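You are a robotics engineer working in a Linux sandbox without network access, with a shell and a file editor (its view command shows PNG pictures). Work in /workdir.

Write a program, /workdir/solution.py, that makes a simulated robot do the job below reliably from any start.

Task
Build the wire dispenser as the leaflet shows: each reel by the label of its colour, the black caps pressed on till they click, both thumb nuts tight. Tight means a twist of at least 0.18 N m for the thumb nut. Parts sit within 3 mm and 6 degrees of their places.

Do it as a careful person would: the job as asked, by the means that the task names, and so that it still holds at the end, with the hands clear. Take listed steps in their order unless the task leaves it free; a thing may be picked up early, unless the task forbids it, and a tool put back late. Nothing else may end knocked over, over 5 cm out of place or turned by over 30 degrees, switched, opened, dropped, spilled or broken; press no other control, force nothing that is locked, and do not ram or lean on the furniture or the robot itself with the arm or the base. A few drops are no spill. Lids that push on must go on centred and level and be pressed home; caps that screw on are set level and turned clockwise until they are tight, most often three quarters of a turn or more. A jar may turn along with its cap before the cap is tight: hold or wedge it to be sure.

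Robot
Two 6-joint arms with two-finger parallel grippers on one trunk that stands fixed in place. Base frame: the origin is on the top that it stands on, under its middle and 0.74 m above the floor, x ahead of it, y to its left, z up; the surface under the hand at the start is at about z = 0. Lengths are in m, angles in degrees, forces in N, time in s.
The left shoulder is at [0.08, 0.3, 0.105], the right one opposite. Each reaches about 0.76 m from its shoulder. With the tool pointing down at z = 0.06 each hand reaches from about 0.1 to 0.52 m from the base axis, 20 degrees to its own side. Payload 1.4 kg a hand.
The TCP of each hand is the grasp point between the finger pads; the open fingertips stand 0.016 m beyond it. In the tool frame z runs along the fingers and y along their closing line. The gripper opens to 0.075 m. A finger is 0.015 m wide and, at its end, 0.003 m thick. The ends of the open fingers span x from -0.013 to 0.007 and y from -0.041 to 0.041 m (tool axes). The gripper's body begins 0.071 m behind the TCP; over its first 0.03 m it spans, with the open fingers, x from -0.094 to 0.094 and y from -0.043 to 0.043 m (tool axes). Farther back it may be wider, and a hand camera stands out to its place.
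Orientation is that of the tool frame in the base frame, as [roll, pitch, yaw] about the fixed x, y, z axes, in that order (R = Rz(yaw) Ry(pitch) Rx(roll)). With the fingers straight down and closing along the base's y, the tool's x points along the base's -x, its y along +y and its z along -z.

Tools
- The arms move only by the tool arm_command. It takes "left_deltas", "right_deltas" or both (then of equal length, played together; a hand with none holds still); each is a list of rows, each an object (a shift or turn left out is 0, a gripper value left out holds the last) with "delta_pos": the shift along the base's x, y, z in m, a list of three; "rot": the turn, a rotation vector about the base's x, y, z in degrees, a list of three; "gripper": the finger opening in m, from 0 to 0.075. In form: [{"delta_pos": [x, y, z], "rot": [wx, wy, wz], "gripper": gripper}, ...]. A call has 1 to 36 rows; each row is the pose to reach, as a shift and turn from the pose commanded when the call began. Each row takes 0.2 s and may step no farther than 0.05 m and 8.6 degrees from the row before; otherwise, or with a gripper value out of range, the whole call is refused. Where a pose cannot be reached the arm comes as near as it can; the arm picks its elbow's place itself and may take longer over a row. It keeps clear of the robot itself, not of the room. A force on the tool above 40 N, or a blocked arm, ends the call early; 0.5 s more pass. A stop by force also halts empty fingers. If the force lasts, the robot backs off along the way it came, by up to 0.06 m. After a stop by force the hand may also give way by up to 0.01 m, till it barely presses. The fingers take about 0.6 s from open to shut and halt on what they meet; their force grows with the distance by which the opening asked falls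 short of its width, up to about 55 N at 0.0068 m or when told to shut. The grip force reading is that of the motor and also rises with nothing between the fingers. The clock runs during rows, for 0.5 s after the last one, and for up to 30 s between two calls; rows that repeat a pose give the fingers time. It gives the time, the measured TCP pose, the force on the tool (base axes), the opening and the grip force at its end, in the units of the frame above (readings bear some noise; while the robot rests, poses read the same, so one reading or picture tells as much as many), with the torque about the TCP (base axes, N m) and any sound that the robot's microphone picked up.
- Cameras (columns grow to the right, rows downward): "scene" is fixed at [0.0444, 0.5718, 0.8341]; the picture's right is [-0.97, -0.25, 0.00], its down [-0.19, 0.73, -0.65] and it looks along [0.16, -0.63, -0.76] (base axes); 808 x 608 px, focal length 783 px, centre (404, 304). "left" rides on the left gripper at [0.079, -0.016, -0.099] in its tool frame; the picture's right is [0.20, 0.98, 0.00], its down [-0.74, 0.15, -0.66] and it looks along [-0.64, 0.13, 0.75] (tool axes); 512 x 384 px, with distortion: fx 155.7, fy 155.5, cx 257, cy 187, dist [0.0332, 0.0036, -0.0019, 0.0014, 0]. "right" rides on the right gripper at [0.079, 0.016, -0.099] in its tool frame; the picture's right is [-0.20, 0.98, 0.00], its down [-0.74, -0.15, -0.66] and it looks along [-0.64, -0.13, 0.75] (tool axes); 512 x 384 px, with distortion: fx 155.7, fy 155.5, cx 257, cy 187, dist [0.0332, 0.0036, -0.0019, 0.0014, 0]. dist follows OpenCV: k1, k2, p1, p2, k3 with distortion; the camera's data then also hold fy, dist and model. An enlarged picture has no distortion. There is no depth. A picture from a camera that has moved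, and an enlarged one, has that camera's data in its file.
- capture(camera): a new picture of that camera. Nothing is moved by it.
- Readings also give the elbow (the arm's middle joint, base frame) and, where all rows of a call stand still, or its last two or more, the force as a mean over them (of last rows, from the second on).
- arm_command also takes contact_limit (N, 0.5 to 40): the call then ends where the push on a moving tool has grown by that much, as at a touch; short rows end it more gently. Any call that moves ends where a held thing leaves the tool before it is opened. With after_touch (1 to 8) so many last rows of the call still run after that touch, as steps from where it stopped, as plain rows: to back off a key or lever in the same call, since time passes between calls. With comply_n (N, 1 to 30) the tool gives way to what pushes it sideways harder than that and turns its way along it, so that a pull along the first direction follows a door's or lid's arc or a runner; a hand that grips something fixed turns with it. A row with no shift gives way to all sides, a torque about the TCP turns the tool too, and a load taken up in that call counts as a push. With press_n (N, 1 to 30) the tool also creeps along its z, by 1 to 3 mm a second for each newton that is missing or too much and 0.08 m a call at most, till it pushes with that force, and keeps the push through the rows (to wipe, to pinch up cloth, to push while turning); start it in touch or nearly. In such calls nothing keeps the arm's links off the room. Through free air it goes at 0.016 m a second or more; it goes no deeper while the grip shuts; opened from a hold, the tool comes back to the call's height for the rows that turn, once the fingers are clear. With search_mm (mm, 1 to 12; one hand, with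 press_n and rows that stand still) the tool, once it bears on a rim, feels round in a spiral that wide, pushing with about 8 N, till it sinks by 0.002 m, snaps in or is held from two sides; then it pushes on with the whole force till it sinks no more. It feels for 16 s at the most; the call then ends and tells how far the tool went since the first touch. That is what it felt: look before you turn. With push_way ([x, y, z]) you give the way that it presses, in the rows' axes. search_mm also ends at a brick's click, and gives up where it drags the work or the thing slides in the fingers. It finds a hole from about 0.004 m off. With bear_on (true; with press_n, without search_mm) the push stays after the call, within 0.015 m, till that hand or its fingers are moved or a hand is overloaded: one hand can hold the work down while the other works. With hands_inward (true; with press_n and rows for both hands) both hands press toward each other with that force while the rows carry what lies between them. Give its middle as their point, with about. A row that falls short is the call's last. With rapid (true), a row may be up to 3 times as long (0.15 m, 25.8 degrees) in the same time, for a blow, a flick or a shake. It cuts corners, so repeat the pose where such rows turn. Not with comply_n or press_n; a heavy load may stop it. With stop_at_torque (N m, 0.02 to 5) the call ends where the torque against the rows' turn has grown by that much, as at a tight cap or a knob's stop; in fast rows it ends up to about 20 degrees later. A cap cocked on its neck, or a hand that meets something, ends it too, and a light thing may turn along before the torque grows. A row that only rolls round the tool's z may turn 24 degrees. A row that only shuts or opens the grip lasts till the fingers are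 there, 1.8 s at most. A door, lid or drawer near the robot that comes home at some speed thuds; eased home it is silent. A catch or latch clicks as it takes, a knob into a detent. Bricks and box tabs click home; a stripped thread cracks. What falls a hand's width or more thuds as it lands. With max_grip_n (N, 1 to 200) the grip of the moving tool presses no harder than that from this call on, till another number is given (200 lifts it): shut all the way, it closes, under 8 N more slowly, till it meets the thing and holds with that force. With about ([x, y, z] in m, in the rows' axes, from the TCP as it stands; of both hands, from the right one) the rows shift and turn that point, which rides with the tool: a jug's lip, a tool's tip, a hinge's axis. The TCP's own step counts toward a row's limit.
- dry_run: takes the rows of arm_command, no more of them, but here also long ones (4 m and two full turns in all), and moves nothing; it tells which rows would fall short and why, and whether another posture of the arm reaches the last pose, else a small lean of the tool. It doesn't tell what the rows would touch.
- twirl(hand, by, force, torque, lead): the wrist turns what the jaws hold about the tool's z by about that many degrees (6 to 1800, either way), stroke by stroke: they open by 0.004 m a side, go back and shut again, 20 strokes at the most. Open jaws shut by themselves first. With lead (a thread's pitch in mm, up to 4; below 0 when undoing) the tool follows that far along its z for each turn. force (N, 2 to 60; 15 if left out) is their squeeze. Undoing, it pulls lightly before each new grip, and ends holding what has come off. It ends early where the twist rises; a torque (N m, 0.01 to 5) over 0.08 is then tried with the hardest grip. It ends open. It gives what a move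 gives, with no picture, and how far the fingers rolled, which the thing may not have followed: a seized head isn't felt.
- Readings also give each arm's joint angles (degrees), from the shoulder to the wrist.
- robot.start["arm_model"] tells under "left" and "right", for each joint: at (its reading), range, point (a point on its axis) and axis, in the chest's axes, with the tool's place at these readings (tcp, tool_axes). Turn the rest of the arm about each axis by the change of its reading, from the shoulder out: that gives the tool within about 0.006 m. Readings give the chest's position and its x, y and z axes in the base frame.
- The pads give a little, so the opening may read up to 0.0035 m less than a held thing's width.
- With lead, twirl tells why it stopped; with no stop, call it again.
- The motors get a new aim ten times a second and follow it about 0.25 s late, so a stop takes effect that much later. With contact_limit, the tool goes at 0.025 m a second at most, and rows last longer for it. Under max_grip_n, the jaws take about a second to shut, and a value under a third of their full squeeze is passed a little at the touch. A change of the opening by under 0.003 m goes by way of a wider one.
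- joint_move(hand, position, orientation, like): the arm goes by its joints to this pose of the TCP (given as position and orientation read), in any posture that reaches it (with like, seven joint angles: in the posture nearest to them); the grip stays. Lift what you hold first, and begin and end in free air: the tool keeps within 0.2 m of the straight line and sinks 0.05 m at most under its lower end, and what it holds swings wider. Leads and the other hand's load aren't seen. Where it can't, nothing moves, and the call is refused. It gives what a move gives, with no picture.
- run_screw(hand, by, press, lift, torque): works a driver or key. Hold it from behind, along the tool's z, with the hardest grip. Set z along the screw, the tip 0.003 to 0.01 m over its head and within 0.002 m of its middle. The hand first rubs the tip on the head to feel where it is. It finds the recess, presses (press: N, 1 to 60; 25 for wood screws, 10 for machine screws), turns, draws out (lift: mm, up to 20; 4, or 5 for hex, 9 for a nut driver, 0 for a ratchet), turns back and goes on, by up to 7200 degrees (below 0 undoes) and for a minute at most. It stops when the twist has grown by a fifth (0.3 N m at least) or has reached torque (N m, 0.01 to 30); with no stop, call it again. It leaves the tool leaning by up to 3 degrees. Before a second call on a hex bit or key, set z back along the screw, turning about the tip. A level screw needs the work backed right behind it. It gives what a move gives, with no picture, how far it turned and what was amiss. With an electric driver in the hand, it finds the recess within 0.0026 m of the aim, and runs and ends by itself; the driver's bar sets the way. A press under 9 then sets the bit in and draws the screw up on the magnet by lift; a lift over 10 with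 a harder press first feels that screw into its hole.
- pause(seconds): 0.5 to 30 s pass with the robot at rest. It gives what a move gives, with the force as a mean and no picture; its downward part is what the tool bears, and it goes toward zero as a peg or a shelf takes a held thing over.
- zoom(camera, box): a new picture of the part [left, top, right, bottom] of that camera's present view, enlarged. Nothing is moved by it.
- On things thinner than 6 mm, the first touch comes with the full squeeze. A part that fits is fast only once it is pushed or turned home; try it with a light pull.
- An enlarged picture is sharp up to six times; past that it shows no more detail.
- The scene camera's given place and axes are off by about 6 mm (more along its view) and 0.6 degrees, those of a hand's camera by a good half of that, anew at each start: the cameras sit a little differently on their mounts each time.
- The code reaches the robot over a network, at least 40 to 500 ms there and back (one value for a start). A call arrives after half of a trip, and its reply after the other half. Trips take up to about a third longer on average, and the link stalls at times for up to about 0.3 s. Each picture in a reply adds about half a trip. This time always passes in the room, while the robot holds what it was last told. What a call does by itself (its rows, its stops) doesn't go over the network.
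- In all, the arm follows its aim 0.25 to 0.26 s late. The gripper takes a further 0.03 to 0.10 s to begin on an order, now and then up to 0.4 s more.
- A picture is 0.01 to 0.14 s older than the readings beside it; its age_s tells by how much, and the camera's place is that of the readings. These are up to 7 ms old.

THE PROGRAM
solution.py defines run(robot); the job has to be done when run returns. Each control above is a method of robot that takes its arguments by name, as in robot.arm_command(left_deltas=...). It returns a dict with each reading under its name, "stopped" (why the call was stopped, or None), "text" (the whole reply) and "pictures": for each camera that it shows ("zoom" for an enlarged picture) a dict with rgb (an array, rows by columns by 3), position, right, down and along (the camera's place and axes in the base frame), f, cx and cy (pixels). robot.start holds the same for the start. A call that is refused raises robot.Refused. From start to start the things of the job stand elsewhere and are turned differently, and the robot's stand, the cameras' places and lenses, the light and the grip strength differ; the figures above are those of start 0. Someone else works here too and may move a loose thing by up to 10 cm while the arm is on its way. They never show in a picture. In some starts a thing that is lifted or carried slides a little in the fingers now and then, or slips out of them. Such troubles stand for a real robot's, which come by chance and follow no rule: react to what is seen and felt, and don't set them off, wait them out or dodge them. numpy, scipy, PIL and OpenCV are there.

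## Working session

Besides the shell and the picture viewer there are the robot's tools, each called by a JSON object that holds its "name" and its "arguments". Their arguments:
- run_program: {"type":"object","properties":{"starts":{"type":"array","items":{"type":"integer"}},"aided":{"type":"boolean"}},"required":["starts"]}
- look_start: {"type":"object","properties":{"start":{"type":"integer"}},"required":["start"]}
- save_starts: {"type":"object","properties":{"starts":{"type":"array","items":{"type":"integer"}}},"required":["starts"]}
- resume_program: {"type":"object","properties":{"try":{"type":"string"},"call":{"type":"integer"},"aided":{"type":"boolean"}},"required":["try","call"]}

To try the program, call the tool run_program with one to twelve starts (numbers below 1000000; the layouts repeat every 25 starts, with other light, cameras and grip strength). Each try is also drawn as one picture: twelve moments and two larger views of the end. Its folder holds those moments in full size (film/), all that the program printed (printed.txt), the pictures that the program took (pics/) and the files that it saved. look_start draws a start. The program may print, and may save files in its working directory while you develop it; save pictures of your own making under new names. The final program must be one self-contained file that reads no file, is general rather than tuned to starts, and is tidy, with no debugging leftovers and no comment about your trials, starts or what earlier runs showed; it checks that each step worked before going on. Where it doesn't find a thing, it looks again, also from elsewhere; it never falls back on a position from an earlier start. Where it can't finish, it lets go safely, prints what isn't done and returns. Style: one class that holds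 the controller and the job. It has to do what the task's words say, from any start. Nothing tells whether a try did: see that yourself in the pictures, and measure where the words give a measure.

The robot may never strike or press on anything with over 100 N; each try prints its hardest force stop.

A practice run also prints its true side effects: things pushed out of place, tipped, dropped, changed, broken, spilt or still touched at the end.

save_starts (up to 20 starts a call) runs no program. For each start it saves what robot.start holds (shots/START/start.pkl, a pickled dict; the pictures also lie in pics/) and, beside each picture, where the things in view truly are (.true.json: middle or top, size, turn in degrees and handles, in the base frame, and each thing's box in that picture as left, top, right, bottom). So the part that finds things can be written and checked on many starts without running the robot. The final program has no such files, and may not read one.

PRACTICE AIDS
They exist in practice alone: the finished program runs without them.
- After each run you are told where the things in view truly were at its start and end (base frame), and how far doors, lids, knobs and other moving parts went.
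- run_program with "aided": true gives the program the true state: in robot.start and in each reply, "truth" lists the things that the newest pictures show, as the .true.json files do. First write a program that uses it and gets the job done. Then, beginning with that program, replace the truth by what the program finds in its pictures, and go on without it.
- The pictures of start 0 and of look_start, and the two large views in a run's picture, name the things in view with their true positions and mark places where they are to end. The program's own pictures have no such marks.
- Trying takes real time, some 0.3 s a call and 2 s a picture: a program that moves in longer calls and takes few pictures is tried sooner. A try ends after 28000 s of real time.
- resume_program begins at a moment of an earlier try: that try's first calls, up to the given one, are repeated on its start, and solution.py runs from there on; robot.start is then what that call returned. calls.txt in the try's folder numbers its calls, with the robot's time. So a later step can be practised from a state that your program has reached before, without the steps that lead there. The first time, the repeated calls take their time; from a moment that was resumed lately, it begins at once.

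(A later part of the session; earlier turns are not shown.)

```bash
cd /workdir && cat src/d_robot.py
```

```text
# ---------------------------------------------------------------- the controller and the job

MAP_STEP = 0.003
MAP = ground_grid((0.35, -0.05), (0.45, 0.75), 0, MAP_STEP)
TILES = [(x, y) for x in (0.17, 0.38, 0.59) for y in (-0.57, -0.34, -0.11, 0.12, 0.35)]
TILE_HALF = (0.11, 0.12)


class DispenserBuilder:
    """Drives the robot through the leaflet's steps.  A step that cannot be done raises RuntimeError."""

    def __init__(self, robot):
        self.robot, self.reading = robot, robot.start
        self.arms = {hand: self.describe_arm(hand) for hand in HANDS}
        self.lenses = {name: make_view(picture, np.eye(4)) for name, picture in robot.start["pictures"].items()}
        self.scene_pose = picture_pose(robot.start["pictures"]["scene"])
        self.tables = {}                    # the table's colour in each camera
        self.base = self.base_guess = self.base_shape = None
        self.labels = tuple(REELS)          # the labels' colours from left to right, once they are read
        self.sightings = []                 # hand camera fits of the base, for calibration
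        self.bare = np.zeros(MAP.shape[:2], bool)       # where bare table has been seen
        self.loose = []                     # parts believed to lie about
        self.decoys = []                    # places where a closer look showed no part
        self.fitted = []                    # parts that sit on the base
        self.held = None
        self.clicked = False                # whether the present part has been heard to snap on

    # ------------------------------------------------------------ readings and motion

    def describe_arm(self, hand):
        model, chest = self.robot.start["arm_model"][hand], np.array(self.robot.start["chest position"])
        axes = np.array(model["axis"])[JOINTS]
        home = frame(model["tcp"] + chest, Rotation.from_matrix(np.array(model["tool_axes"]).T).as_matrix())
        mount = np.linalg.inv(home) @ picture_pose(self.robot.start["pictures"][hand])
        return SimpleNamespace(
            axes=axes / np.linalg.norm(axes, axis=1, keepdims=True), points=np.array(model["point"])[JOINTS] + chest,
            home_angles=np.radians(model["at"])[JOINTS], home_pose=home, limits=np.radians(model["range"])[JOINTS],
            given_mount=mount, mount=mount, mount_error=np.zeros(6), offsets=np.zeros(6), tips=None, parked=False)

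    def call(self, control, **arguments):
        reply = getattr(self.robot, control)(**arguments)
        if "left_position" in reply:
            self.reading = reply
        self.clicked |= "snap" in (reply.get("heard") or "")
        return reply

    def read_pose(self, hand):
        rotation = Rotation.from_euler("xyz", self.reading[hand + "_orientation"], degrees=True)
        return frame(self.reading[hand + "_position"], rotation.as_matrix())

    def true_angles(self, hand, pose=None):
        """Calibrated joint angles.  They come from the pose, which is read more finely than they are."""
        arm, coarse = self.arms[hand], np.radians(self.reading[hand + "_joint angles"])[JOINTS]
        angles = inverse(arm, self.read_pose(hand) if pose is None else pose, coarse)
        return (coarse if angles is None else angles) + arm.offsets

    def tool(self, hand):
        return forward(self.arms[hand], self.true_angles(hand))[0]

    def opening(self, hand):
        return self.reading[hand + "_width"]

    def path_through(self, hand, poses, stride):
        """Poses, as the arm reads them, that lead through true poses and never dip below a straight line."""
        arm, angles = self.arms[hand], self.true_angles(hand)
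        path = [forward(arm, angles - arm.offsets)[0]]
        for pose in poses:
            here, goal = forward(arm, angles)[0], inverse(arm, pose)
            if goal is None:
                raise RuntimeError(f"the {hand} arm cannot reach {pose[:3, 3].round(3)}")
            straight, count = pose[:3, 3] - here[:3, 3], 1
            while True:
                steps = [path[-1]]
                for share in np.arange(1, count + 1) / count:
                    between = angles + share * (goal - angles)
                    error = here[:3, 3] + share * straight - forward(arm, between)[0][:3, 3]
                    error = error if np.linalg.norm(straight) < 0.13 else UP * max(error[2], 0)
                    steps.append(frame(error) @ forward(arm, between - arm.offsets)[0])
                excess = max(max(np.linalg.norm((b - a)[:3, 3]) / stride, angle_between(a, b) / 8) for a, b in zip(steps, steps[1:]))
                if excess <= 1 and (count > 1 or np.abs(goal - angles).max() < 0.5):
                    break
                count = int(count * max(excess, 1)) + 1
            path, angles = path + steps[1:], goal
        return path

    def move(self, hand, *poses, opening=None, stride=0.04, exact=False, **options):
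        """Moves through the poses.

        An exact move ends with every joint turning its usual way, so that friction holds the
        tool back by the same amount each time and drops out of the next move.
        """
        arm = self.arms[hand]
        arm.parked = False
        goal = inverse(arm, poses[-1])
        if exact and goal is not None:
            poses = (*poses[:-1], *(forward(arm, goal + share * WIND_UP)[0] for share in (1, 1, 0.6, 0.3, 0.1, 0)))
        path = self.path_through(hand, poses, stride)
        path += path[-1:] * 3                   # gives the soft joints time to arrive
        for first in range(0, len(path) - 1, 36):
            rows = rows_along(path[first:first + 37])
            if opening is not None:
                rows[0]["gripper"] = float(opening)
            reply = self.call("arm_command", **{hand + "_deltas": rows}, **options)
            if reply["stopped"] or "out of reach" in reply["text"]:
                break
        return reply

    def shift(self, hand, offset, **options):
        return self.move(hand, frame(offset) @ self.tool(hand), **options)

    def miss(self, hand, pose):
        """Where the fingertips are, from where the pose puts them."""
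        return place(self.tool(hand), FINGERTIP) - place(pose, FINGERTIP)

    def settle(self, hand, pose, tolerance, tries=3):
        """Comes down on a pose in free air; tells whether the fingertips ended near it."""
        for _ in range(tries):
            self.move(hand, pose, stride=0.02, exact=True)
            trace("    settle", (self.miss(hand, pose) * 1000).round(1))
            if np.linalg.norm(self.miss(hand, pose) * [1, 1, 0.5]) < tolerance:
                break
        return np.linalg.norm(self.miss(hand, pose)) < 0.004

    def grip(self, hand, opening, force=GRIP_FORCE):
        return self.call("arm_command", **{hand + "_deltas": [{"gripper": float(opening)}]}, max_grip_n=force)

    def overhead(self, hand, pose, height, farthest=1.0):
        """The pose with its fingertips at this height at least, changed so that the arm takes it with ease."""
        arm = self.arms[hand]
        distance = distance_of(arm, pose[:3, 3])
        pose = raised(outwards(arm, pose, np.clip(distance, 0.24, farthest) - distance), max(height - place(pose, FINGERTIP)[2], 0))
        while distance_of(arm, pose[:3, 3]) > 0.3 and not reaches(arm, pose):
            pose = outwards(arm, pose, -0.008)
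        return forward(arm, within_limits(arm, inverse(arm, pose)))[0]

    def travel(self, hand, pose, opening=None, height=0.09):
        """Goes up, across and down to the pose, with the other arm out of the way."""
        self.park(HANDS[1 - HANDS.index(hand)])
        self.swing(hand, pose, opening, height)

    def swing(self, hand, pose, opening, height):
        for _ in range(2):
            here = self.tool(hand)
            way = [self.overhead(hand, end, height) for end in (here, pose)]
            if np.linalg.norm(here[:2, 3] - pose[:2, 3]) > 0.1:
                way[1:1] = [self.overhead(hand, end, height, 0.4) for end in (here, pose)]
            self.move(hand, *way, pose, opening=opening, exact=True)
            if np.linalg.norm(self.miss(hand, pose)) < 0.02 or self.lost_grip():
                break

    def park(self, hand):
        arm = self.arms[hand]
        if not arm.parked:
            heading = 110.0 * np.sign(arm.points[0, 1])
            spot = place(level_frame(arm.points[0] * [1, 1, 0], heading), (0.35, 0, 0.15))
            self.swing(hand, frame(spot, tool_rotation(heading, 10)), None, 0.11)
            arm.parked = True

    # ------------------------------------------------------------ looking

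    def look(self, camera, points=None):
        """A view with the camera's true pose; enlarged around the points, if any are given."""
        if points is None:
            picture = self.call("capture", camera=camera)["pictures"][camera]
        else:
            lens = self.lenses[camera]
            lens.pose = self.camera_pose(camera)
            size, pixels = np.array(lens.rgb.shape[1::-1]), project(lens, np.asarray(points).reshape(-1, 3))
            low, high = np.clip(pixels.min(0), 0, size), np.clip(pixels.max(0), 0, size)
            half = size / 2 * np.clip(((high - low) / size).max(), 1 / 6, 0.95)
            middle = np.clip((low + high) / 2, half, size - half)
            box = np.r_[middle - half, middle + half].round().astype(int).tolist()
            picture = self.call("zoom", camera=camera, box=box)["pictures"]["zoom"]
        view = make_view(picture, self.camera_pose(camera, picture))
        if camera in HANDS:
            view.angles = self.true_angles(camera, self.pictured_pose(camera, picture)) - self.arms[camera].offsets
        if self.tables.get(camera) is None and points is None:
            self.tables[camera] = table_colour(top_view(view, ground_grid((0.3, view.pose[1, 3] * (camera in HANDS)), (0.2, 0.35), 0, 0.005)))
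        return view

    def pictured_pose(self, hand, picture):
        return picture_pose(picture) @ np.linalg.inv(self.arms[hand].given_mount)

    def camera_pose(self, camera, picture=None):
        if camera not in HANDS:
            return self.scene_pose
        arm = self.arms[camera]
        return forward(arm, self.true_angles(camera, picture and self.pictured_pose(camera, picture)))[0] @ arm.mount

    def look_over(self, point):
        """Brings the nearer hand's camera high over a point of the table; returns that hand."""
        hand = min(HANDS, key=lambda name: abs(distance_of(self.arms[name], point) - 0.3))
        arm = self.arms[hand]
        distance, azimuth = distance_of(arm, point), azimuth_of(arm, point)
        pose = frame(np.r_[point[:2], 0.14], tool_rotation(azimuth, np.interp(distance, (0.3, 0.6), (4, 25))))
        self.travel(hand, self.overhead(hand, pose, 0.12, 0.38), FULL_OPENING)
        return hand

    # ------------------------------------------------------------ the base and calibration

    def find_base(self):
        """Finds the base and the order of its labels; returns the scene camera's view of it, if it has one."""
        orders = list(itertools.permutations(REELS))
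        for point in (None, (0.3, -0.2), (0.3, 0.1), (0.3, -0.4)):
            camera = "scene" if point is None else self.look_over(np.array(point))
            view = self.look(camera)
            if self.tables[camera] is None:
                continue
            _, pose, self.labels = match_labels(view, self.tables[camera], (0.38, -0.05), (0.15, 0.4), range(-30, 31, 5), orders)
            self.base_shape = base_outline(self.labels)
            view = self.look(camera, box_corners(pose, np.add(BASE_HALF, 0.02), 0))
            fit = fit_outline([view], self.base_shape, pose, pose[:3, 3], [0.01] * 3 + [0.04, 0.04, 0.1], (0.005, 0.003, 0.002, 0.001, 0.001))
            trace("base", camera, self.labels, fit.on_edge.sum(), fit.pose[:3, 3], yaw_of(fit.pose))
            if fit.on_edge.mean() > 0.45:
                self.base = self.base_guess = level_frame(np.r_[fit.pose[:2, 3], BASE_TOP], yaw_of(fit.pose))
                return np.linalg.inv(fit.pose) @ view.pose if camera == "scene" else None
        raise RuntimeError("the dispenser's base was not found")

    def sight_base(self, hand, views, rough=False):
        """The fit of the base to these views of one moment, or None if they show too little of it."""
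        pivot = place(views[0].pose @ np.linalg.inv(self.arms[hand].mount), FINGERTIP)
        if rough:
            yaws = yaw_of(self.base) + np.arange(-8, 9, 2)
            guess = match_labels(views[0], self.tables[hand], self.base[:3, 3], (0.04, 0.04), yaws, [self.labels])[1]
            fit = fit_outline(views, self.base_shape, guess, guess[:3, 3], [0.01] * 3 + [0.06] * 3, (0.008, 0.008, 0.005, 0.003, 0.002, 0.001))
            fit = fit_outline(views, self.base_shape, fit.pose, pivot, [0.01] * 3 + [0.06] * 3, (0.003, 0.002, 0.001, 0.001))
        else:
            fit = fit_outline(views, self.base_shape, self.base, pivot, [0.002] * 3 + [0.006] * 3, (0.007, 0.005, 0.003, 0.002, 0.001, 0.001))
        spread = np.sqrt(np.diag(fit.covariance))
        trace("sight", hand, fit.on_edge.sum(), fit.on_edge[-112:].sum(), (spread * 1000).round(2), (fit.step[:3] * 1000).round(1), np.degrees(fit.step[3:]).round(2))
        return fit if fit.on_edge.sum() > (130 if rough else 50) and spread[:3].max() < 0.003 else None

    def solve_calibration(self):
        """Fits the base's pose, the joints' offsets and the cameras' mounts to all that was seen."""
        doubt = np.r_[0.015, 0.015, 0.0005, 0.03, np.tile([0.03] * 6 + [0.005] * 6, 2)]
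        for _ in range(4):
            origin = self.base[:3, 3]
            state = np.concatenate([origin - self.base_guess[:3, 3], [np.radians(yaw_of(self.base) - yaw_of(self.base_guess))]]
                                   + [np.r_[arm.offsets, arm.mount_error] for arm in self.arms.values()])
            information, pull = np.diag(doubt ** -2), -state / doubt ** 2
            for first, (hand, arm) in zip((4, 16), self.arms.items()):
                for sighting in (sighting for sighting in self.sightings if sighting.hand == hand):
                    tool, axes, points = forward(arm, sighting.angles + arm.offsets)
                    tip, gap = place(tool, FINGERTIP), self.base @ sighting.camera @ np.linalg.inv(tool @ arm.mount)
                    error = np.r_[place(gap, tip) - tip, turn_vector(gap[:3, :3])]
                    jacobian = np.zeros((6, len(state)))
                    jacobian[:3, :3], jacobian[:, 3] = -np.eye(3), -np.r_[np.cross(UP, tip - origin), UP]
                    jacobian[:, first:first + 12] = np.c_[joint_twists(axes, points, tip), np.kron(np.eye(2), tool[:3, :3])]
                    weight = sighting.weight / (1 + error @ sighting.weight @ error / 20)
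                    information += jacobian.T @ weight @ jacobian
                    pull += jacobian.T @ weight @ error
                if arm.tips is not None:
                    shift = np.arange(first + 6, first + 9)
                    information[shift, shift] += 0.0003 ** -2
                    pull[shift] += (FINGERTIP - place(arm.mount, arm.tips)) / 0.0003 ** 2
            step = np.linalg.solve(information, pull)
            self.base = nudged(self.base, np.r_[step[:3], UP * step[3]], origin)
            for arm, change in zip(self.arms.values(), step[4:].reshape(2, 12)):
                arm.offsets, arm.mount_error = arm.offsets + change[:6], arm.mount_error + change[6:]
                arm.mount = nudged(arm.mount, change[6:], FINGERTIP)

    def calibration_poses(self, hand):
        """Varied poses from which the hand camera sees the whole base."""
        arm, middle, poses = self.arms[hand], self.base[:3, 3], []
        for back, side, swing, lean in ((0.06, 0, 0, 5), (0.02, 0.06, -50, 10), (0.02, -0.06, 50, 10), (0.04, 0, 0, 24),
                                        (0.14, 0, 0, -3), (0.07, -0.09, 65, 0), (0.07, 0.09, -65, 0)):
            heading = azimuth_of(arm, middle)
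            spot = place(level_frame(middle * [1, 1, 0], heading), (-back, side, 0.12))
            poses.append(self.overhead(hand, frame(spot, tool_rotation(heading + swing, lean)), 0.1))
        return [pose for pose in poses if reaches(arm, pose)]

    def calibrate(self, hand):
        """Learns where the arm and its fingers truly are by looking at the base from several sides."""
        arm, fingers, seen = self.arms[hand], [], 0
        self.park(HANDS[1 - HANDS.index(hand)])
        for number, pose in enumerate(self.calibration_poses(hand)):
            if number:
                self.move(hand, pose)
            else:
                self.travel(hand, pose, FULL_OPENING)
            wide = self.look(hand)
            views = [self.look(hand, box_corners(self.base, np.add(BASE_HALF, 0.01), 0)), wide]
            fit = self.sight_base(hand, views, rough=True) if self.tables[hand] is not None else None
            if fit is not None:
                seen += 1
                self.sightings.append(SimpleNamespace(
                    hand=hand, angles=wide.angles, camera=np.linalg.inv(fit.pose) @ views[0].pose, wide=wide,
                    weight=np.linalg.inv(fit.covariance + np.diag([0.0005] * 3 + [0.002] * 3) ** 2)))
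            if arm.tips is None:
                view = make_view(self.call("zoom", camera=hand, box=[176, 130, 336, 250])["pictures"]["zoom"], arm.given_mount)
                fingers.append(view.rgb)
                view.rgb = np.max(fingers, 0)       # the fingers stay dark while the background changes
                arm.tips = find_fingertips(view, self.opening(hand)) if len(fingers) > 2 else None
            self.solve_calibration()
        trace("calibrated", hand, np.degrees(arm.offsets).round(2), (arm.mount_error * 1000).round(1), arm.tips is not None and ((place(arm.mount, arm.tips) - FINGERTIP) * 1000).round(1), self.base[:3, 3].round(4), yaw_of(self.base))
        if seen < 3:
            raise RuntimeError(f"the {hand} arm could not be calibrated")

    def get_bearings(self):
        """Ties both arms and all cameras to the dispenser's base, and maps the table."""
        for hand in HANDS:
            self.park(hand)
        scene_from_base = self.find_base()
        for hand in HANDS:
            self.calibrate(hand)
        if scene_from_base is not None:
            self.scene_pose = self.base @ scene_from_base
        for sighting in self.sightings:
            sighting.wide.pose = self.base @ sighting.camera
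            self.note_bare_table(sighting.hand, sighting.wide)
        self.survey()
```

```bash
cd /workdir && sed -n 1,260p src/e_job.py
```

```text
    # ------------------------------------------------------------ the map of the table

    def note_bare_table(self, camera, view):
        eye = view.pose[:3, 3]
        steep = np.linalg.norm(MAP[..., :2] - eye[:2], axis=-1) < 1.7 * eye[2]
        bare = (likeness(BARE_TABLE, top_view(view, MAP), self.tables[camera]) > 0.6) & steep
        self.bare |= cv2.morphologyEx(bare.astype(np.uint8), cv2.MORPH_OPEN, np.ones((3, 3))) > 0

    def over_base(self, points, margin=0.0):
        return (np.abs(place(np.linalg.inv(self.base), points)[..., :2]) < np.add(BASE_HALF, margin)).all(-1)

    def heights(self, ignored=None):
        """How high things may stand on each cell of the map, leaving out one part."""
        heights = np.where(self.bare, 0.0, 0.03)
        rise = np.zeros(MAP.shape[1])
        for row in np.flatnonzero(MAP[:, 0, 0] > self.base[0, 3] + 0.135):      # a leaflet leans there
            rise = np.where(self.bare[row], 0, rise + 1.9 * MAP_STEP)
            heights[row] = np.maximum(heights[row], np.minimum(rise, 0.25))
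        heights[self.over_base(MAP, 0.003)] = self.base[2, 3]
        for points, radius, top in ((SPINDLES, 0.006, SPINDLE_TOP), (PINS, 0.004, PIN_TOP), (STUDS, 0.008, COLLAR_TOP), (STUDS, 0.004, STUD_TOP)):
            for point in place(self.base, [(x, y, top) for x, y in points]):
                heights[np.linalg.norm(MAP[..., :2] - point[:2], axis=-1) < radius] = point[2]
        for part in self.fitted + [part for part in self.loose if part.score > 0.75 and part is not ignored]:
            inside = covers(part.kind, part.pose, MAP, 0.001)
            heights[inside] = np.maximum(heights[inside], part.pose[2, 3] + part.kind.height)
        if ignored is not None:
            heights[covers(ignored.kind, ignored.pose, MAP, 0.008) & ~self.over_base(MAP)] = 0
        return heights.astype(np.float32)

    def crowding(self, ignored=None):
        """A function that tells how badly points of the hand would run into things, or graze them."""
        heights = self.heights(ignored)
        layers = [(weight, cv2.dilate(heights, cv2.getStructuringElement(cv2.MORPH_ELLIPSE, (size, size))))
                  for weight, size in ((60, 3), (6, 7), (2, 11))]

        def cost(points):
            cells = np.clip(np.round((points - MAP[0, 0])[:, :2] / MAP_STEP), 0, np.subtract(heights.shape, 1)).astype(int)
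            return sum(weight * np.linalg.norm(np.clip(layer[cells[:, 0], cells[:, 1]] - points[:, 2], 0, 0.015)) for weight, layer in layers)

        return cost

    def spot(self, camera, view, kind, centre, half):
        """The parts of one kind that a view shows loose, on the table or dropped on the base."""
        found = []
        for floor in {0.0, kind.rest, BASE_TOP}:
            for part in spot_parts(view, self.tables[camera], kind, centre, half, floor, 0.003 if kind.length else 0.002):
                where = part.pose[:3, 3]
                in_place = any(done.kind is kind and covers(kind, done.pose, where, 0.02) for done in self.fitted)
                if self.over_base(where) == (floor == BASE_TOP) and not in_place:
                    found.append(part)
        return sorted(found, key=lambda part: -part.score)

    def remember(self, parts):
        for part in parts:
            twins = [known for known in self.loose if known.kind is part.kind and covers(part.kind, known.pose, part.pose[:3, 3], 0.005)]
            if all(part.score > twin.score for twin in twins):
                self.loose = [known for known in self.loose if not any(known is twin for twin in twins)] + [part]

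    def forget(self, part):
        self.loose = [known for known in self.loose if known is not part]

    def scan_tile(self, camera, tile, kinds):
        view = self.look(camera, box_corners(frame((*tile, 0)), np.add(TILE_HALF, max(extent(kind)[0] for kind in kinds) + 0.005), 0.03))
        self.note_bare_table(camera, view)
        for kind in kinds:
            parts = self.spot(camera, view, kind, tile, TILE_HALF)
            for part in parts:
                part.score -= 0.2 * sum(decoy.kind is kind and covers(kind, decoy.pose, part.pose[:3, 3], 0.005) for decoy in self.decoys)
            self.remember(parts)

    def survey(self):
        """Lists the loose parts afresh with the scene camera."""
        for hand in HANDS:
            self.park(hand)
        self.loose = []
        if self.tables["scene"] is not None:
            for tile in TILES:
                self.scan_tile("scene", tile, KINDS)
        trace("survey", *[f"\n   {kind.name}: " + " ".join(f"{p.score:.2f}@{p.pose[0, 3]:.3f},{p.pose[1, 3]:.3f}" for p in sorted(self.loose, key=lambda p: -p.score) if p.kind is kind and p.score > 0.55) for kind in KINDS])

    def search(self, kind):
        """Looks ever more widely for a kind of part; after each look it yields the score that will then do."""
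        yield 0.78
        for least in (0.62, 0.5):
            self.survey()
            yield least
            for tile in sorted(TILES, key=lambda tile: self.bare[(np.abs(MAP[..., :2] - tile) < TILE_HALF).all(-1)].mean() + (tile[0] > 0.5)):
                self.scan_tile(self.look_over(np.array(tile)), tile, [kind])
                yield least

    def likeliest(self, kind, least):
        parts = [part for part in self.loose if part.kind is kind and part.score > least]
        return [part for part in parts if part.score > min(max(other.score for other in parts) - 0.1, 0.78)]

    # ------------------------------------------------------------ planning

    def grasps_at(self, kind, pose, opening, crowding):
        """Ways to have a part between the fingers at this pose, each with a cost; reach is not checked."""
        points, grasps = hand_points(opening), []
        for hand, lean in itertools.product(HANDS, LEANS):
            if distance_of(self.arms[hand], pose[:3, 3]) > 0.52 + 0.004 * lean:
                continue
            azimuth = azimuth_of(self.arms[hand], pose[:3, 3])
            for swing in wrapped(yaw_of(pose) + np.array([0, 180]) - azimuth) if kind.length else np.arange(-105, 106, 15):
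                tool = grasp_pose(kind, pose[:3, 3], azimuth + swing, lean)
                cost = crowding(place(tool, points)) + ((lean - 8) / 50) ** 2 + (swing / 220) ** 2
                grasps.append(SimpleNamespace(hand=hand, lean=lean, swing=swing, heading=azimuth + swing, pose=tool, cost=cost))
        return sorted(grasps, key=lambda grasp: grasp.cost)

    def placings(self, step):
        """For each hand and lean that can do a step, the best way to hold the part on its seat."""
        best, kind, seat = {}, step.kind, self.base @ step.seat
        for grasp in self.grasps_at(kind, seat, 2 * kind.radius + 0.004, self.crowding()):
            arm, poses = self.arms[grasp.hand], [raised(grasp.pose, up) for up in (step.rise + 0.018, 0)]
            if kind is NUT:
                poses += swept(grasp.pose, seat[:3, 3], -2 * STROKE, 6)
            suits = -20 <= grasp.lean <= 36 if kind is not NUT else grasp.swing == STROKE and abs(grasp.lean) <= 20
            if suits and (grasp.hand, grasp.lean) not in best and all(
                    reaches(arm, outwards(arm, pose, 0.006)) and clearance(arm, pose, kind.opening) > 0.012 for pose in poses):
                best[grasp.hand, grasp.lean] = grasp
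        if not best:
            raise RuntimeError(f"the place of the {kind.name} is out of reach")
        least = min(grasp.cost for grasp in best.values())
        return {key: grasp for key, grasp in best.items() if grasp.cost < least + 0.6}

    def approach(self, hand, kind, pose):
        """Where the hand looks at a part from, and where it then starts down on it."""
        arm, low = self.arms[hand], raised(pose, kind.height - kind.tip_height + 0.005)
        highs = [outwards(arm, raised(low, 0.036 - min(kind.height, 0.02)), out / 100) for out in (0, 1, -1, 2, -2, 3, -3, 4, 6)]
        return next((high for high in highs if clearance(arm, raised(high, 0.006), kind.opening) > 0.012), highs[-1]), low

    def plan_grasp(self, part, placings):
        """The best grasp that the robot can take; one that needs setting the part down again costs more."""
        kind, best, least = part.kind, None, min(placing.cost for placing in placings.values())
        grasps = self.grasps_at(kind, part.pose, kind.opening, self.crowding(part))
        for grasp in grasps:
            placing = placings.get((grasp.hand, grasp.lean))
            grasp.cost += 0.8 if placing is None else placing.cost - least
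            grasp.cost += 0.3 * sum(failed.hand == grasp.hand and abs(wrapped(failed.heading - grasp.heading, 180)) < 25 for failed in part.failures)
        for grasp in sorted(grasps, key=lambda grasp: grasp.cost):
            if best is not None and grasp.cost > best.cost:
                break
            arm = self.arms[grasp.hand]
            room = min(clearance(arm, raised(grasp.pose, up), kind.opening) for up in (0, kind.height + 0.008))
            if room > -0.008 and reaches(arm, self.approach(grasp.hand, kind, grasp.pose)[0]):
                grasp.cost += 130 * max(0.014 - room, 0)
                best = grasp if best is None or grasp.cost < best.cost else best
        return best

    # ------------------------------------------------------------ picking up and setting down

    def measure_loose(self, hand, part):
        """Fits a loose part in a close view and updates its pose; tells whether it is really there."""
        kind = part.kind
        view = self.look(hand, box_corners(part.pose, extent(kind) + 0.008, kind.height))
        doubt = [0.005, 0.005, 0.008 if kind.length else 0.002, 1e-4, 1e-4, 0.05 if kind.length else 1e-4]
        fit = fit_part([view], kind, part.pose, doubt)
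        trace("loose", kind.name, round(fit.share, 2), (fit.pose[:3, 3] * 1000).round(1), (fit.step[:3] * 1000).round(1), round(yaw_of(fit.pose), 1))
        if fit.share > 0.55:
            part.pose, part.score = fit.pose, 1.0
        return fit.share > 0.55

    def relocate(self, hand, part):
        """Finds the part under the hand camera, where it was or nearby; tells whether that worked."""
        view, where = self.look(hand), part.pose[:3, 3]
        self.note_bare_table(hand, view)
        others = [known for known in self.loose if known.kind is part.kind and known is not part and known.score > 0.78]
        seen = self.spot(hand, view, part.kind, where, (0.11, 0.11))
        seen = [new for new in seen if not any(covers(part.kind, other.pose, new.pose[:3, 3], 0.003) for other in others)]
        for new in sorted(seen, key=lambda new: 2 * min(np.linalg.norm(new.pose[:2, 3] - where[:2]), 0.05) - new.score)[:2]:
            if self.measure_loose(hand, new):
                part.pose, part.score = new.pose, new.score
                return True
        return False

    def pick_up(self, parts, placings):
        """One try at picking up one of these parts, first of all one that lies on the base."""
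        plans = [(part, self.plan_grasp(part, placings)) for part in parts]
        part, grasp = min(plans, key=lambda plan: np.inf if plan[1] is None else plan[1].cost - 9 * self.over_base(plan[0].pose[:3, 3]))
        for _ in range(3):
            if grasp is None:
                break
            trace("pick", part.kind.name, part.pose[:3, 3].round(3), grasp.hand, round(grasp.heading), grasp.lean, round(grasp.cost, 2), "direct" if (grasp.hand, grasp.lean) in placings else "relay")
            expected = part.pose
            self.travel(grasp.hand, self.approach(grasp.hand, part.kind, grasp.pose)[0], part.kind.opening)
            if not self.relocate(grasp.hand, part):
                break
            earlier, grasp = grasp, self.plan_grasp(part, placings)
            if grasp is not None and grasp.hand == earlier.hand and np.linalg.norm(part.pose[:2, 3] - expected[:2, 3]) < 0.03:
                return self.take(part, grasp)
        self.forget(part)
        self.decoys.append(part)

    def take(self, part, grasp):
        kind, hand = part.kind, grasp.hand
        high, low = self.approach(hand, kind, grasp.pose)
        self.move(hand, *([high] if angle_between(self.tool(hand), low) > 6 else []), low, stride=0.02, exact=True)
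        if self.measure_loose(hand, part) and self.close_on(part, grasp):
            self.forget(part)
        else:
            part.failures.append(grasp)
        self.move(hand, low, high, stride=0.015)

    def close_on(self, part, grasp):
        """Lowers the open fingers round a part and shuts them; tells whether it is now self.held."""
        kind, hand = part.kind, grasp.hand
        heading = grasp.heading + (wrapped(yaw_of(part.pose) - grasp.heading, 180) if kind.length else 0)
        pose = grasp_pose(kind, part.pose[:3, 3], heading, grasp.lean)
        if self.settle(hand, self.approach(hand, kind, pose)[1], 0.001, 2):
            for _ in range(3):
                self.move(hand, pose, stride=0.008)
                trace("    down", (self.miss(hand, pose) * 1000).round(1))
                if not 0.001 < self.miss(hand, pose)[2] < 0.005:
                    break
        if np.all(np.abs(self.miss(hand, pose)) < [0.004, 0.004, 0.003]):
            grip = np.linalg.inv(self.tool(hand)) @ level_frame(part.pose[:3, 3], heading)
            self.held = SimpleNamespace(kind=kind, hand=hand, lean=grasp.lean, grip=frame((0, -grip[1, 3], 0)) @ grip)
            self.grip(hand, 0)
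        trace("take", round(grasp.heading), grasp.lean, self.opening(hand), self.reading[hand + "_ft_force"])
        if self.lost_grip():
            self.held = None
            self.grip(hand, kind.opening)
        return self.held is not None

    def lost_grip(self):
        held = self.held
        return held is not None and not -0.005 < self.opening(held.hand) - 2 * held.kind.radius < 0.0015

    def let_go(self, lift):
        """Opens the fingers a little and draws them up off the part."""
        held, self.held = self.held, None
        self.grip(held.hand, 2 * held.kind.radius + 0.006)
        pose = raised(self.tool(held.hand), lift)
        self.move(held.hand, pose if reaches(self.arms[held.hand], pose) else self.overhead(held.hand, pose, 0), stride=0.012)

    def set_aside(self, hands):
        """Sets the held part on free table, if it can where one of these hands reaches it with ease."""
        held, kind, arm = self.held, self.held.kind, self.arms[self.held.hand]
        crowding = self.crowding()
        room = cv2.distanceTransform((self.heights() == 0).astype(np.uint8), cv2.DIST_L2, 5)[::6, ::6].ravel() * MAP_STEP - extent(kind)[0]
        spots = MAP[::6, ::6].reshape(-1, 3)
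        strain = np.min([np.abs(distance_of(self.arms[hand], spots) - 0.31) for hand in hands], 0)
        cost = 4 * np.maximum(strain - 0.05, 0) - 12 * np.minimum(room, 0.045) + 0.3 * np.linalg.norm(spots - self.tool(held.hand)[:3, 3], axis=1)
        usable = (room > 0.012) & (spots[:, 0] > 0.13) & (spots[:, 0] < 0.45) & (np.abs(spots[:, 1]) < 0.55) & (distance_of(arm, spots) > 0.2)
        for spot in spots[usable][np.argsort(cost[usable])]:
            for swing in (0, -40, 40):
                rotation = tool_rotation(azimuth_of(arm, spot) + swing, held.lean)
                pose = frame(spot - rotation @ held.grip[:3, 3], rotation)
                free = all(clearance(arm, raised(pose, up), kind.opening) > 0.015 for up in (0, 0.04))
                if free and crowding(place(pose, hand_points(kind.opening))) < 0.1:
                    trace("aside", spot.round(3), swing)
                    self.travel(held.hand, raised(pose, 0.02))
                    return self.set_down(spot, rotation)
        raise RuntimeError(f"there is no room to set the {kind.name} down")

    def set_down(self, spot, rotation):
        held = self.held
        if not self.lost_grip():
            self.measure_held()
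            self.move(held.hand, frame(spot + UP * 0.005 - rotation @ held.grip[:3, 3], rotation), stride=0.008)
```

```bash
cd /workdir && sed -n 260,500p src/e_job.py; cat dev/hook.py dev/build.py dev/ed.py; ls dev runs
```

```text
            self.move(held.hand, frame(spot + UP * 0.005 - rotation @ held.grip[:3, 3], rotation), stride=0.008)
        if not self.lost_grip():
            self.press(held.hand, 3, 5)
            where = self.tool(held.hand) @ held.grip
            self.remember([loose_part(held.kind, level_frame(where[:3, 3] * [1, 1, 0], yaw_of(where)))])
            self.let_go(held.kind.height + 0.015)

    def fetch(self, step):
        """Gets the step's part into a hand that can fit it, by way of the table if need be."""
        kind, placings = step.kind, self.placings(step)
        search = self.search(kind)
        least = next(search)
        for _ in range(14):
            while not self.likeliest(kind, least):
                least = next(search, None)
                if least is None:
                    raise RuntimeError(f"no loose {kind.name} was found")
            self.pick_up(self.likeliest(kind, least), placings)
            if self.held is not None and not self.lost_grip():
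                if (self.held.hand, self.held.lean) in placings:
                    return placings[self.held.hand, self.held.lean]
                self.set_aside({hand for hand, _ in placings})
            if self.lost_grip():
                trace("LOST", kind.name)
                self.let_go(0.01)
                self.survey()
        raise RuntimeError(f"no {kind.name} could be picked up")

    # ------------------------------------------------------------ fitting

    def measure_held(self):
        """Updates how the held part sits in the fingers; tells whether it was seen well."""
        held, kind = self.held, self.held.kind
        view = self.look(held.hand, box_corners(self.tool(held.hand) @ held.grip, extent(kind) + 0.005, kind.height))
        view.pose = self.arms[held.hand].mount

        def behind_fingers(points):
            return (np.abs(points[:, 1]) > 0.8 * kind.radius) & (points[:, 0] < 0.012) & (points[:, 0] > -0.09)

        doubt, fits = [0.003, 0.001, 0.003, 0.015, 0.1, 0.015], []
        for x, z in ((0, 0), (0, 4), (4, 0), (-4, 0), (0, -4), (0, 8), (4, 4), (-4, 4)):
            fits.append(fit_part([view], kind, frame((x / 1000, 0, z / 1000)) @ held.grip, doubt, behind_fingers))
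            if fits[-1].share > 0.85:
                break
        fit = max(fits, key=lambda fit: fit.share)
        trace("held", round(fit.share, 2), len(fits), (fit.pose[:3, 3] * 1000).round(1), ((fit.pose - held.grip)[:3, 3] * 1000).round(1), np.degrees(fit.step[3:]).round(1))
        if fit.share > 0.5:
            held.grip = fit.pose
        return fit.share > 0.5

    def seen_seat(self, hand, step):
        """The step's seat as the hand camera sees it just now, for the arm's present readings."""
        near = self.base @ frame((min(step.seat[0, 3], 0) / 2 - 0.005, step.seat[1, 3] * 0.8, 0))
        views = [self.look(hand, box_corners(near, (0.035, 0.07), 0)), self.look(hand)]
        fit = self.sight_base(hand, views)
        drift = self.camera_pose(hand) @ np.linalg.inv(views[0].pose)
        return drift @ (self.base if fit is None else fit.pose) @ step.seat

    def sight_seat(self, step):
        """How far the held part's seat lies from it, and the tool pose that would put it there."""
        held = self.held
        self.measure_held()
        seat, tool = self.seen_seat(held.hand, step), self.tool(held.hand)
        part = tool @ held.grip
        upright, error = np.cross(part[:3, 2], seat[:3, 2]), seat[:3, 3] - part[:3, 3]
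        if held.kind.length:
            upright = upright + UP * np.radians(wrapped(yaw_of(seat) - yaw_of(part), 180))
        elif np.linalg.norm(upright) < np.radians(2.5):
            upright = np.zeros(3)
        seated = nudged(tool, np.r_[error, upright], part[:3, 3])
        if not reaches(self.arms[held.hand], raised(seated, step.rise + 0.005)):
            seated = frame(error) @ tool
        trace("line", (error * 1000).round(1), np.degrees(upright).round(1), self.reading[held.hand + "_ft_force"])
        return SimpleNamespace(height=-error[2], aside=np.linalg.norm(error[:2]) + held.kind.length / 2 * abs(upright[2]), pose=seated)

    def line_up(self, step):
        """Brings the held part's hole just over its post."""
        for tries_left in range(5, -1, -1):
            sight = self.sight_seat(step)
            if self.lost_grip() or not tries_left or (sight.aside < 0.0008 and sight.height < step.rise + 0.007):
                return sight
            self.settle(self.held.hand, raised(sight.pose, step.rise + 0.004), 0.0005)

    def press(self, hand, force, rows=6, **options):
        down = self.read_pose(hand)[:3, :3] @ self.tool(hand)[:3, :3].T @ -UP
        return self.call("arm_command", **{hand + "_deltas": [{}] * rows}, press_n=force, push_way=down.tolist(), **options)

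    def slide_on(self, step, height):
        """Pushes the held part down its post, feeling for the way where it catches; tells whether it went."""
        hand = self.held.hand
        self.press(hand, 5, int(np.clip(height / 0.003, 2, 30)) + 2)
        for tries_left in range(2, -1, -1):
            home = not self.lost_grip() and self.sight_seat(step).height < step.slack
            if home or self.lost_grip() or not tries_left:
                return home
            self.press(hand, 8, search_mm=3)

    def put_on(self, step):
        """Gets the held part on its post, lifting it off again where it will not go; tells whether it went."""
        for _ in range(3):
            sight = None if self.lost_grip() else self.line_up(step)
            if self.lost_grip():
                return False
            if self.slide_on(step, sight.height):
                return True
            self.move(self.held.hand, raised(sight.pose, step.rise + 0.008), stride=0.01)
        return False

    def press_cap(self):
        """Presses the held cap ever harder till it clicks."""
        self.grip(self.held.hand, 0, 200)
        for force in (12, 18, 24):
            if not self.clicked and not self.lost_grip():
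                self.press(self.held.hand, force, 8)

    def screw_on(self, step):
        """Turns the held nut down its stud; tells whether two strokes in a row were stopped by its twist."""
        hand, stops = self.held.hand, 0
        seat = self.seen_seat(hand, step)[:3, 3]
        start = grasp_pose(NUT, seat + UP * 0.001, azimuth_of(self.arms[hand], seat) + STROKE, self.held.lean)
        for _ in range(18):
            self.grip(hand, 0, NUT_GRIP)
            if self.lost_grip():
                break
            reply = self.move(hand, *swept(self.tool(hand), seat, -2 * STROKE, 30), stop_at_torque=NUT_TORQUE)
            stops = stops + 1 if "torque grew" in reply["text"] else 0
            trace("  stroke", round(yaw_of(self.tool(hand))), (place(self.tool(hand), FINGERTIP) - seat).round(4) * 1000, self.reading[hand + "_moment"], self.reading[hand + "_ft_force"], self.opening(hand))
            if stops == 2 or self.lost_grip():
                break
            self.grip(hand, NUT.opening)
            back = (yaw_of(start) - yaw_of(self.tool(hand)) + 20) % 360 - 20
            self.move(hand, *swept(start, seat, -back, int(abs(back) / 7) + 1)[::-1], start)
            self.settle(hand, start, 0.0015)
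        return stops == 2

    def make_fast(self, step):
        """Presses a cap home or tightens a nut; tells whether the part needs no more of that."""
        holding = self.held is not None and not self.lost_grip()
        if step.kind is CAP:
            if holding:
                self.press_cap()
            return self.clicked
        return step.kind is not NUT or (holding and self.screw_on(step))

    def inspect(self, step, placing):
        """The part that is on the step's post, with its height over the seat; None if there is none."""
        kind, hand = step.kind, placing.hand
        for second_look in (False, True):
            if second_look or np.linalg.norm(self.miss(hand, placing.pose)[:2]) > 0.02:
                self.travel(hand, raised(placing.pose, step.rise + 0.02), FULL_OPENING)
            seat = self.seen_seat(hand, step)
            view = self.look(hand, box_corners(seat, extent(kind) + 0.006, kind.height + step.rise * second_look))
            fits = [fit_part([view], kind, raised(seat, up), [0.0005, 0.0005, 0.004, 0.02, 0.02, 0.02])
                    for up in np.arange(0, step.rise + 0.002 if second_look else 0.005, 0.004)]
            fit = max(fits, key=lambda fit: fit.share)
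            trace("seated", kind.name, round(fit.share, 2), ((fit.pose - seat)[:3, 3] * 1000).round(1), np.degrees(fit.step[3:]).round(1))
            if fit.share > 0.55:
                return SimpleNamespace(kind=kind, pose=fit.pose, height=(fit.pose - seat)[2, 3])
        return None

    def finish(self, step, placing):
        """Works the part home and lets go; tells whether it is then seen in its place, or lost."""
        for _ in range(4):
            fast = self.make_fast(step)
            if self.held is not None:
                self.let_go(step.kind.height + 0.012)
            part = self.inspect(step, placing)
            if part is None or (fast and part.height < 0.0024):
                return part is not None
            self.grip(placing.hand, step.kind.opening)
            if self.close_on(part, placing):
                self.slide_on(step, part.height)
        raise RuntimeError(f"the {step.kind.name} will not go home")

    def fit(self, step):
        """Does one step of the leaflet, afresh where the part is lost or will not go on."""
        for _ in range(6):
            placing = self.fetch(step)
            self.clicked = False
            self.travel(placing.hand, raised(placing.pose, step.rise + 0.01))
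            if not self.put_on(step) and not self.lost_grip():
                self.set_aside({placing.hand})
                if self.held is None:
                    continue
            if self.finish(step, placing):
                self.fitted.append(SimpleNamespace(kind=step.kind, pose=self.base @ step.seat))
                return
            trace("LOST", step.kind.name)
            self.survey()
        raise RuntimeError(f"the {step.kind.name} would not go on")

    # ------------------------------------------------------------ the job

    def steps(self):
        """The leaflet's steps.  rise is how far the post stands over the seat, slack how high a loose part may rest."""
        def step(kind, point, height, post_top, yaw=0, slack=0.004):
            return SimpleNamespace(kind=kind, seat=level_frame((*point, height), yaw), rise=post_top - height, slack=slack)

        return ([step(WASHER, point, 0, SPINDLE_TOP) for point in SPINDLES]
                + [step(REELS[colour], point, WASHER.height, SPINDLE_TOP) for colour, point in zip(self.labels, SPINDLES)]
                + [step(CAP, point, SPINDLE_SHOULDER, SPINDLE_TOP, slack=0.006) for point in SPINDLES]
                + [step(ROLLER, point, 0, PIN_TOP) for point in PINS]
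                + [step(GUARD, np.mean(STUDS, 0), COLLAR_TOP, STUD_TOP, yaw=90)]
                + [step(NUT, point, COLLAR_TOP + GUARD.height, STUD_TOP, slack=0.008) for point in STUDS])

    def build(self):
        self.get_bearings()
        for step in self.steps():
            trace("=====", step.kind.name, step.seat[:2, 3], self.reading["time"])
            self.fit(step)

    def put_away(self):
        """Sets down whatever is still in a hand."""
        if self.held is not None and not self.lost_grip():
            self.set_aside(HANDS)

    def withdraw(self):
        if self.held is not None:
            self.let_go(0.03)
        for hand in HANDS:
            self.park(hand)

    def work(self):
        for stage in (self.build, self.put_away, self.withdraw):
            try:
                stage()
            except (RuntimeError, np.linalg.LinAlgError, self.robot.Refused) as trouble:
                print(f"Stopped: {trouble}.")
        undone = [step.kind.name for step in self.steps()[len(self.fitted):]]
        print("Not fitted: " + ", ".join(undone) + "." if undone else "The wire dispenser is built.")


def run(robot):
    DispenserBuilder(robot).work()

# ---- practice logging
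import pickle as _pickle, traceback as _tb, re as _re, time as _time
_ST0={}; _LOG=[]; _NOTES=[]; _PIC=[0]
_call=DispenserBuilder.call
def _logged(self,control,**k):
    r=_call(self,control,**k)
    rr=dict(r); rr['pictures']={c:{a:b for a,b in p.items() if a!='rgb'} for c,p in r['pictures'].items()}
    _LOG.append((control,k,rr))
    extra=[l for l in r['text'].split('\n') if not l.startswith(('left_','right_','chest','time','left joints','right joints','stops so far'))]
    if control not in('zoom','capture','dry_run') and (extra or r['stopped']): print(f'  #{len(_LOG)} t={r.get("time")} {control}:',str(r['stopped'])[:30],'|',' | '.join(extra)[:500])
    return r
DispenserBuilder.call=_logged
def note(**k): _NOTES.append(dict(k,call=len(_LOG)))
def trace(*a): print(f'[{len(_LOG)}]',*a)
_init=DispenserBuilder.__init__
def _init2(self,robot): _init(self,robot); _S.append(self)
_S=[]; DispenserBuilder.__init__=_init2
_run=run
def run(robot):
    np.set_printoptions(suppress=True,linewidth=200,legacy='1.25')
    try: _run(robot)
    except Exception: print(_tb.format_exc())
    finally:
        st=_ST0 or dict(robot.start)
        s=_S[0]; _NOTES.append(dict(what='state',arms=s.arms,base=s.base,bare=s.bare,tables=s.tables,scene=s.scene_pose,labels=s.labels))
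        _pickle.dump((st,_LOG,_NOTES),open('log.pkl','wb'))
        print('cpu',round(_time.process_time())); print("."*1200)
"""build.py [dev files...]: with no arguments the trace() lines are dropped (final build)."""
import sys,glob,re
src=''.join(open(f).read() for f in sorted(glob.glob('/workdir/src/*.py')))
if len(sys.argv)==1: src=''.join(l for l in src.splitlines(True) if not l.strip().startswith('trace('))
for f in sys.argv[1:]: src+=open('/workdir/dev/'+f+'.py').read()
open('/workdir/solution.py','w').write(src); compile(src,'solution.py','exec')
A,B,C,D,J=('/workdir/src/'+n+'.py' for n in('a_geometry','b_vision','c_parts','d_robot','e_job'))
def sub(f,old,new):
    s=open(f).read(); assert s.count(old)==1,(f,old[:60],s.count(old)); open(f,'w').write(s.replace(old,new))
def between(f,a,b,new):
    s=open(f).read(); i=s.index(a); j=s.index(b,i+1); open(f,'w').write(s[:i]+new+s[j:])
dev:
build.py
cal007.pkl
cal014.pkl
calib.pkl
cam.py
core0.py
draw.py
ed.py
f.sh
fake.py
hook.py
kin.py
layouts.pkl
mkresume.py
mont.py
moves014.pkl
ortho.py
pic.py
probe1.py
probe2.py
probe3.py
probe4.py
probe5.py
probe6.py
rays.pkl
rays2.pkl
rays3.pkl
recs.py
replay.py
resume.py
sight007.pkl
t1.py
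t10.py
t11.py
t12.py
t13.py
t14.py
t15.py
t16.py
t17.py
t18.py
t2.py
t20.py
t21.py
t22.py
t23.py
t24.py
t25.py
t26.py
t27.py
t28.py
t29.py
t3.py
t30.py
t31.py
t32.py
t33.py
t34.py
t35.py
t36.py
t37.py
t38.py
t39.py
t4.py
t40.py
t41.py
t42.py
t43.py
t44.py
t45.py
t46.py
t47.py
t48.py
t5.py
t6.py
t7.py
t8.py
t9.py
vis0.py

runs:
003_start5
004_start13
005_start8
006_start1
006_start21
006_start7
006_start8
007_start1
007_start21
007_start7
007_start8
008_start21
009_start0
009_start21
009_start7
009_start8
010_start0
010_start21
010_start7
010_start8
011_start21
012_start0
012_start21
013_start21
014_start25
014_start26
014_start27
014_start28
014_start29
014_start30
014_start32
014_start33
016_start30
```

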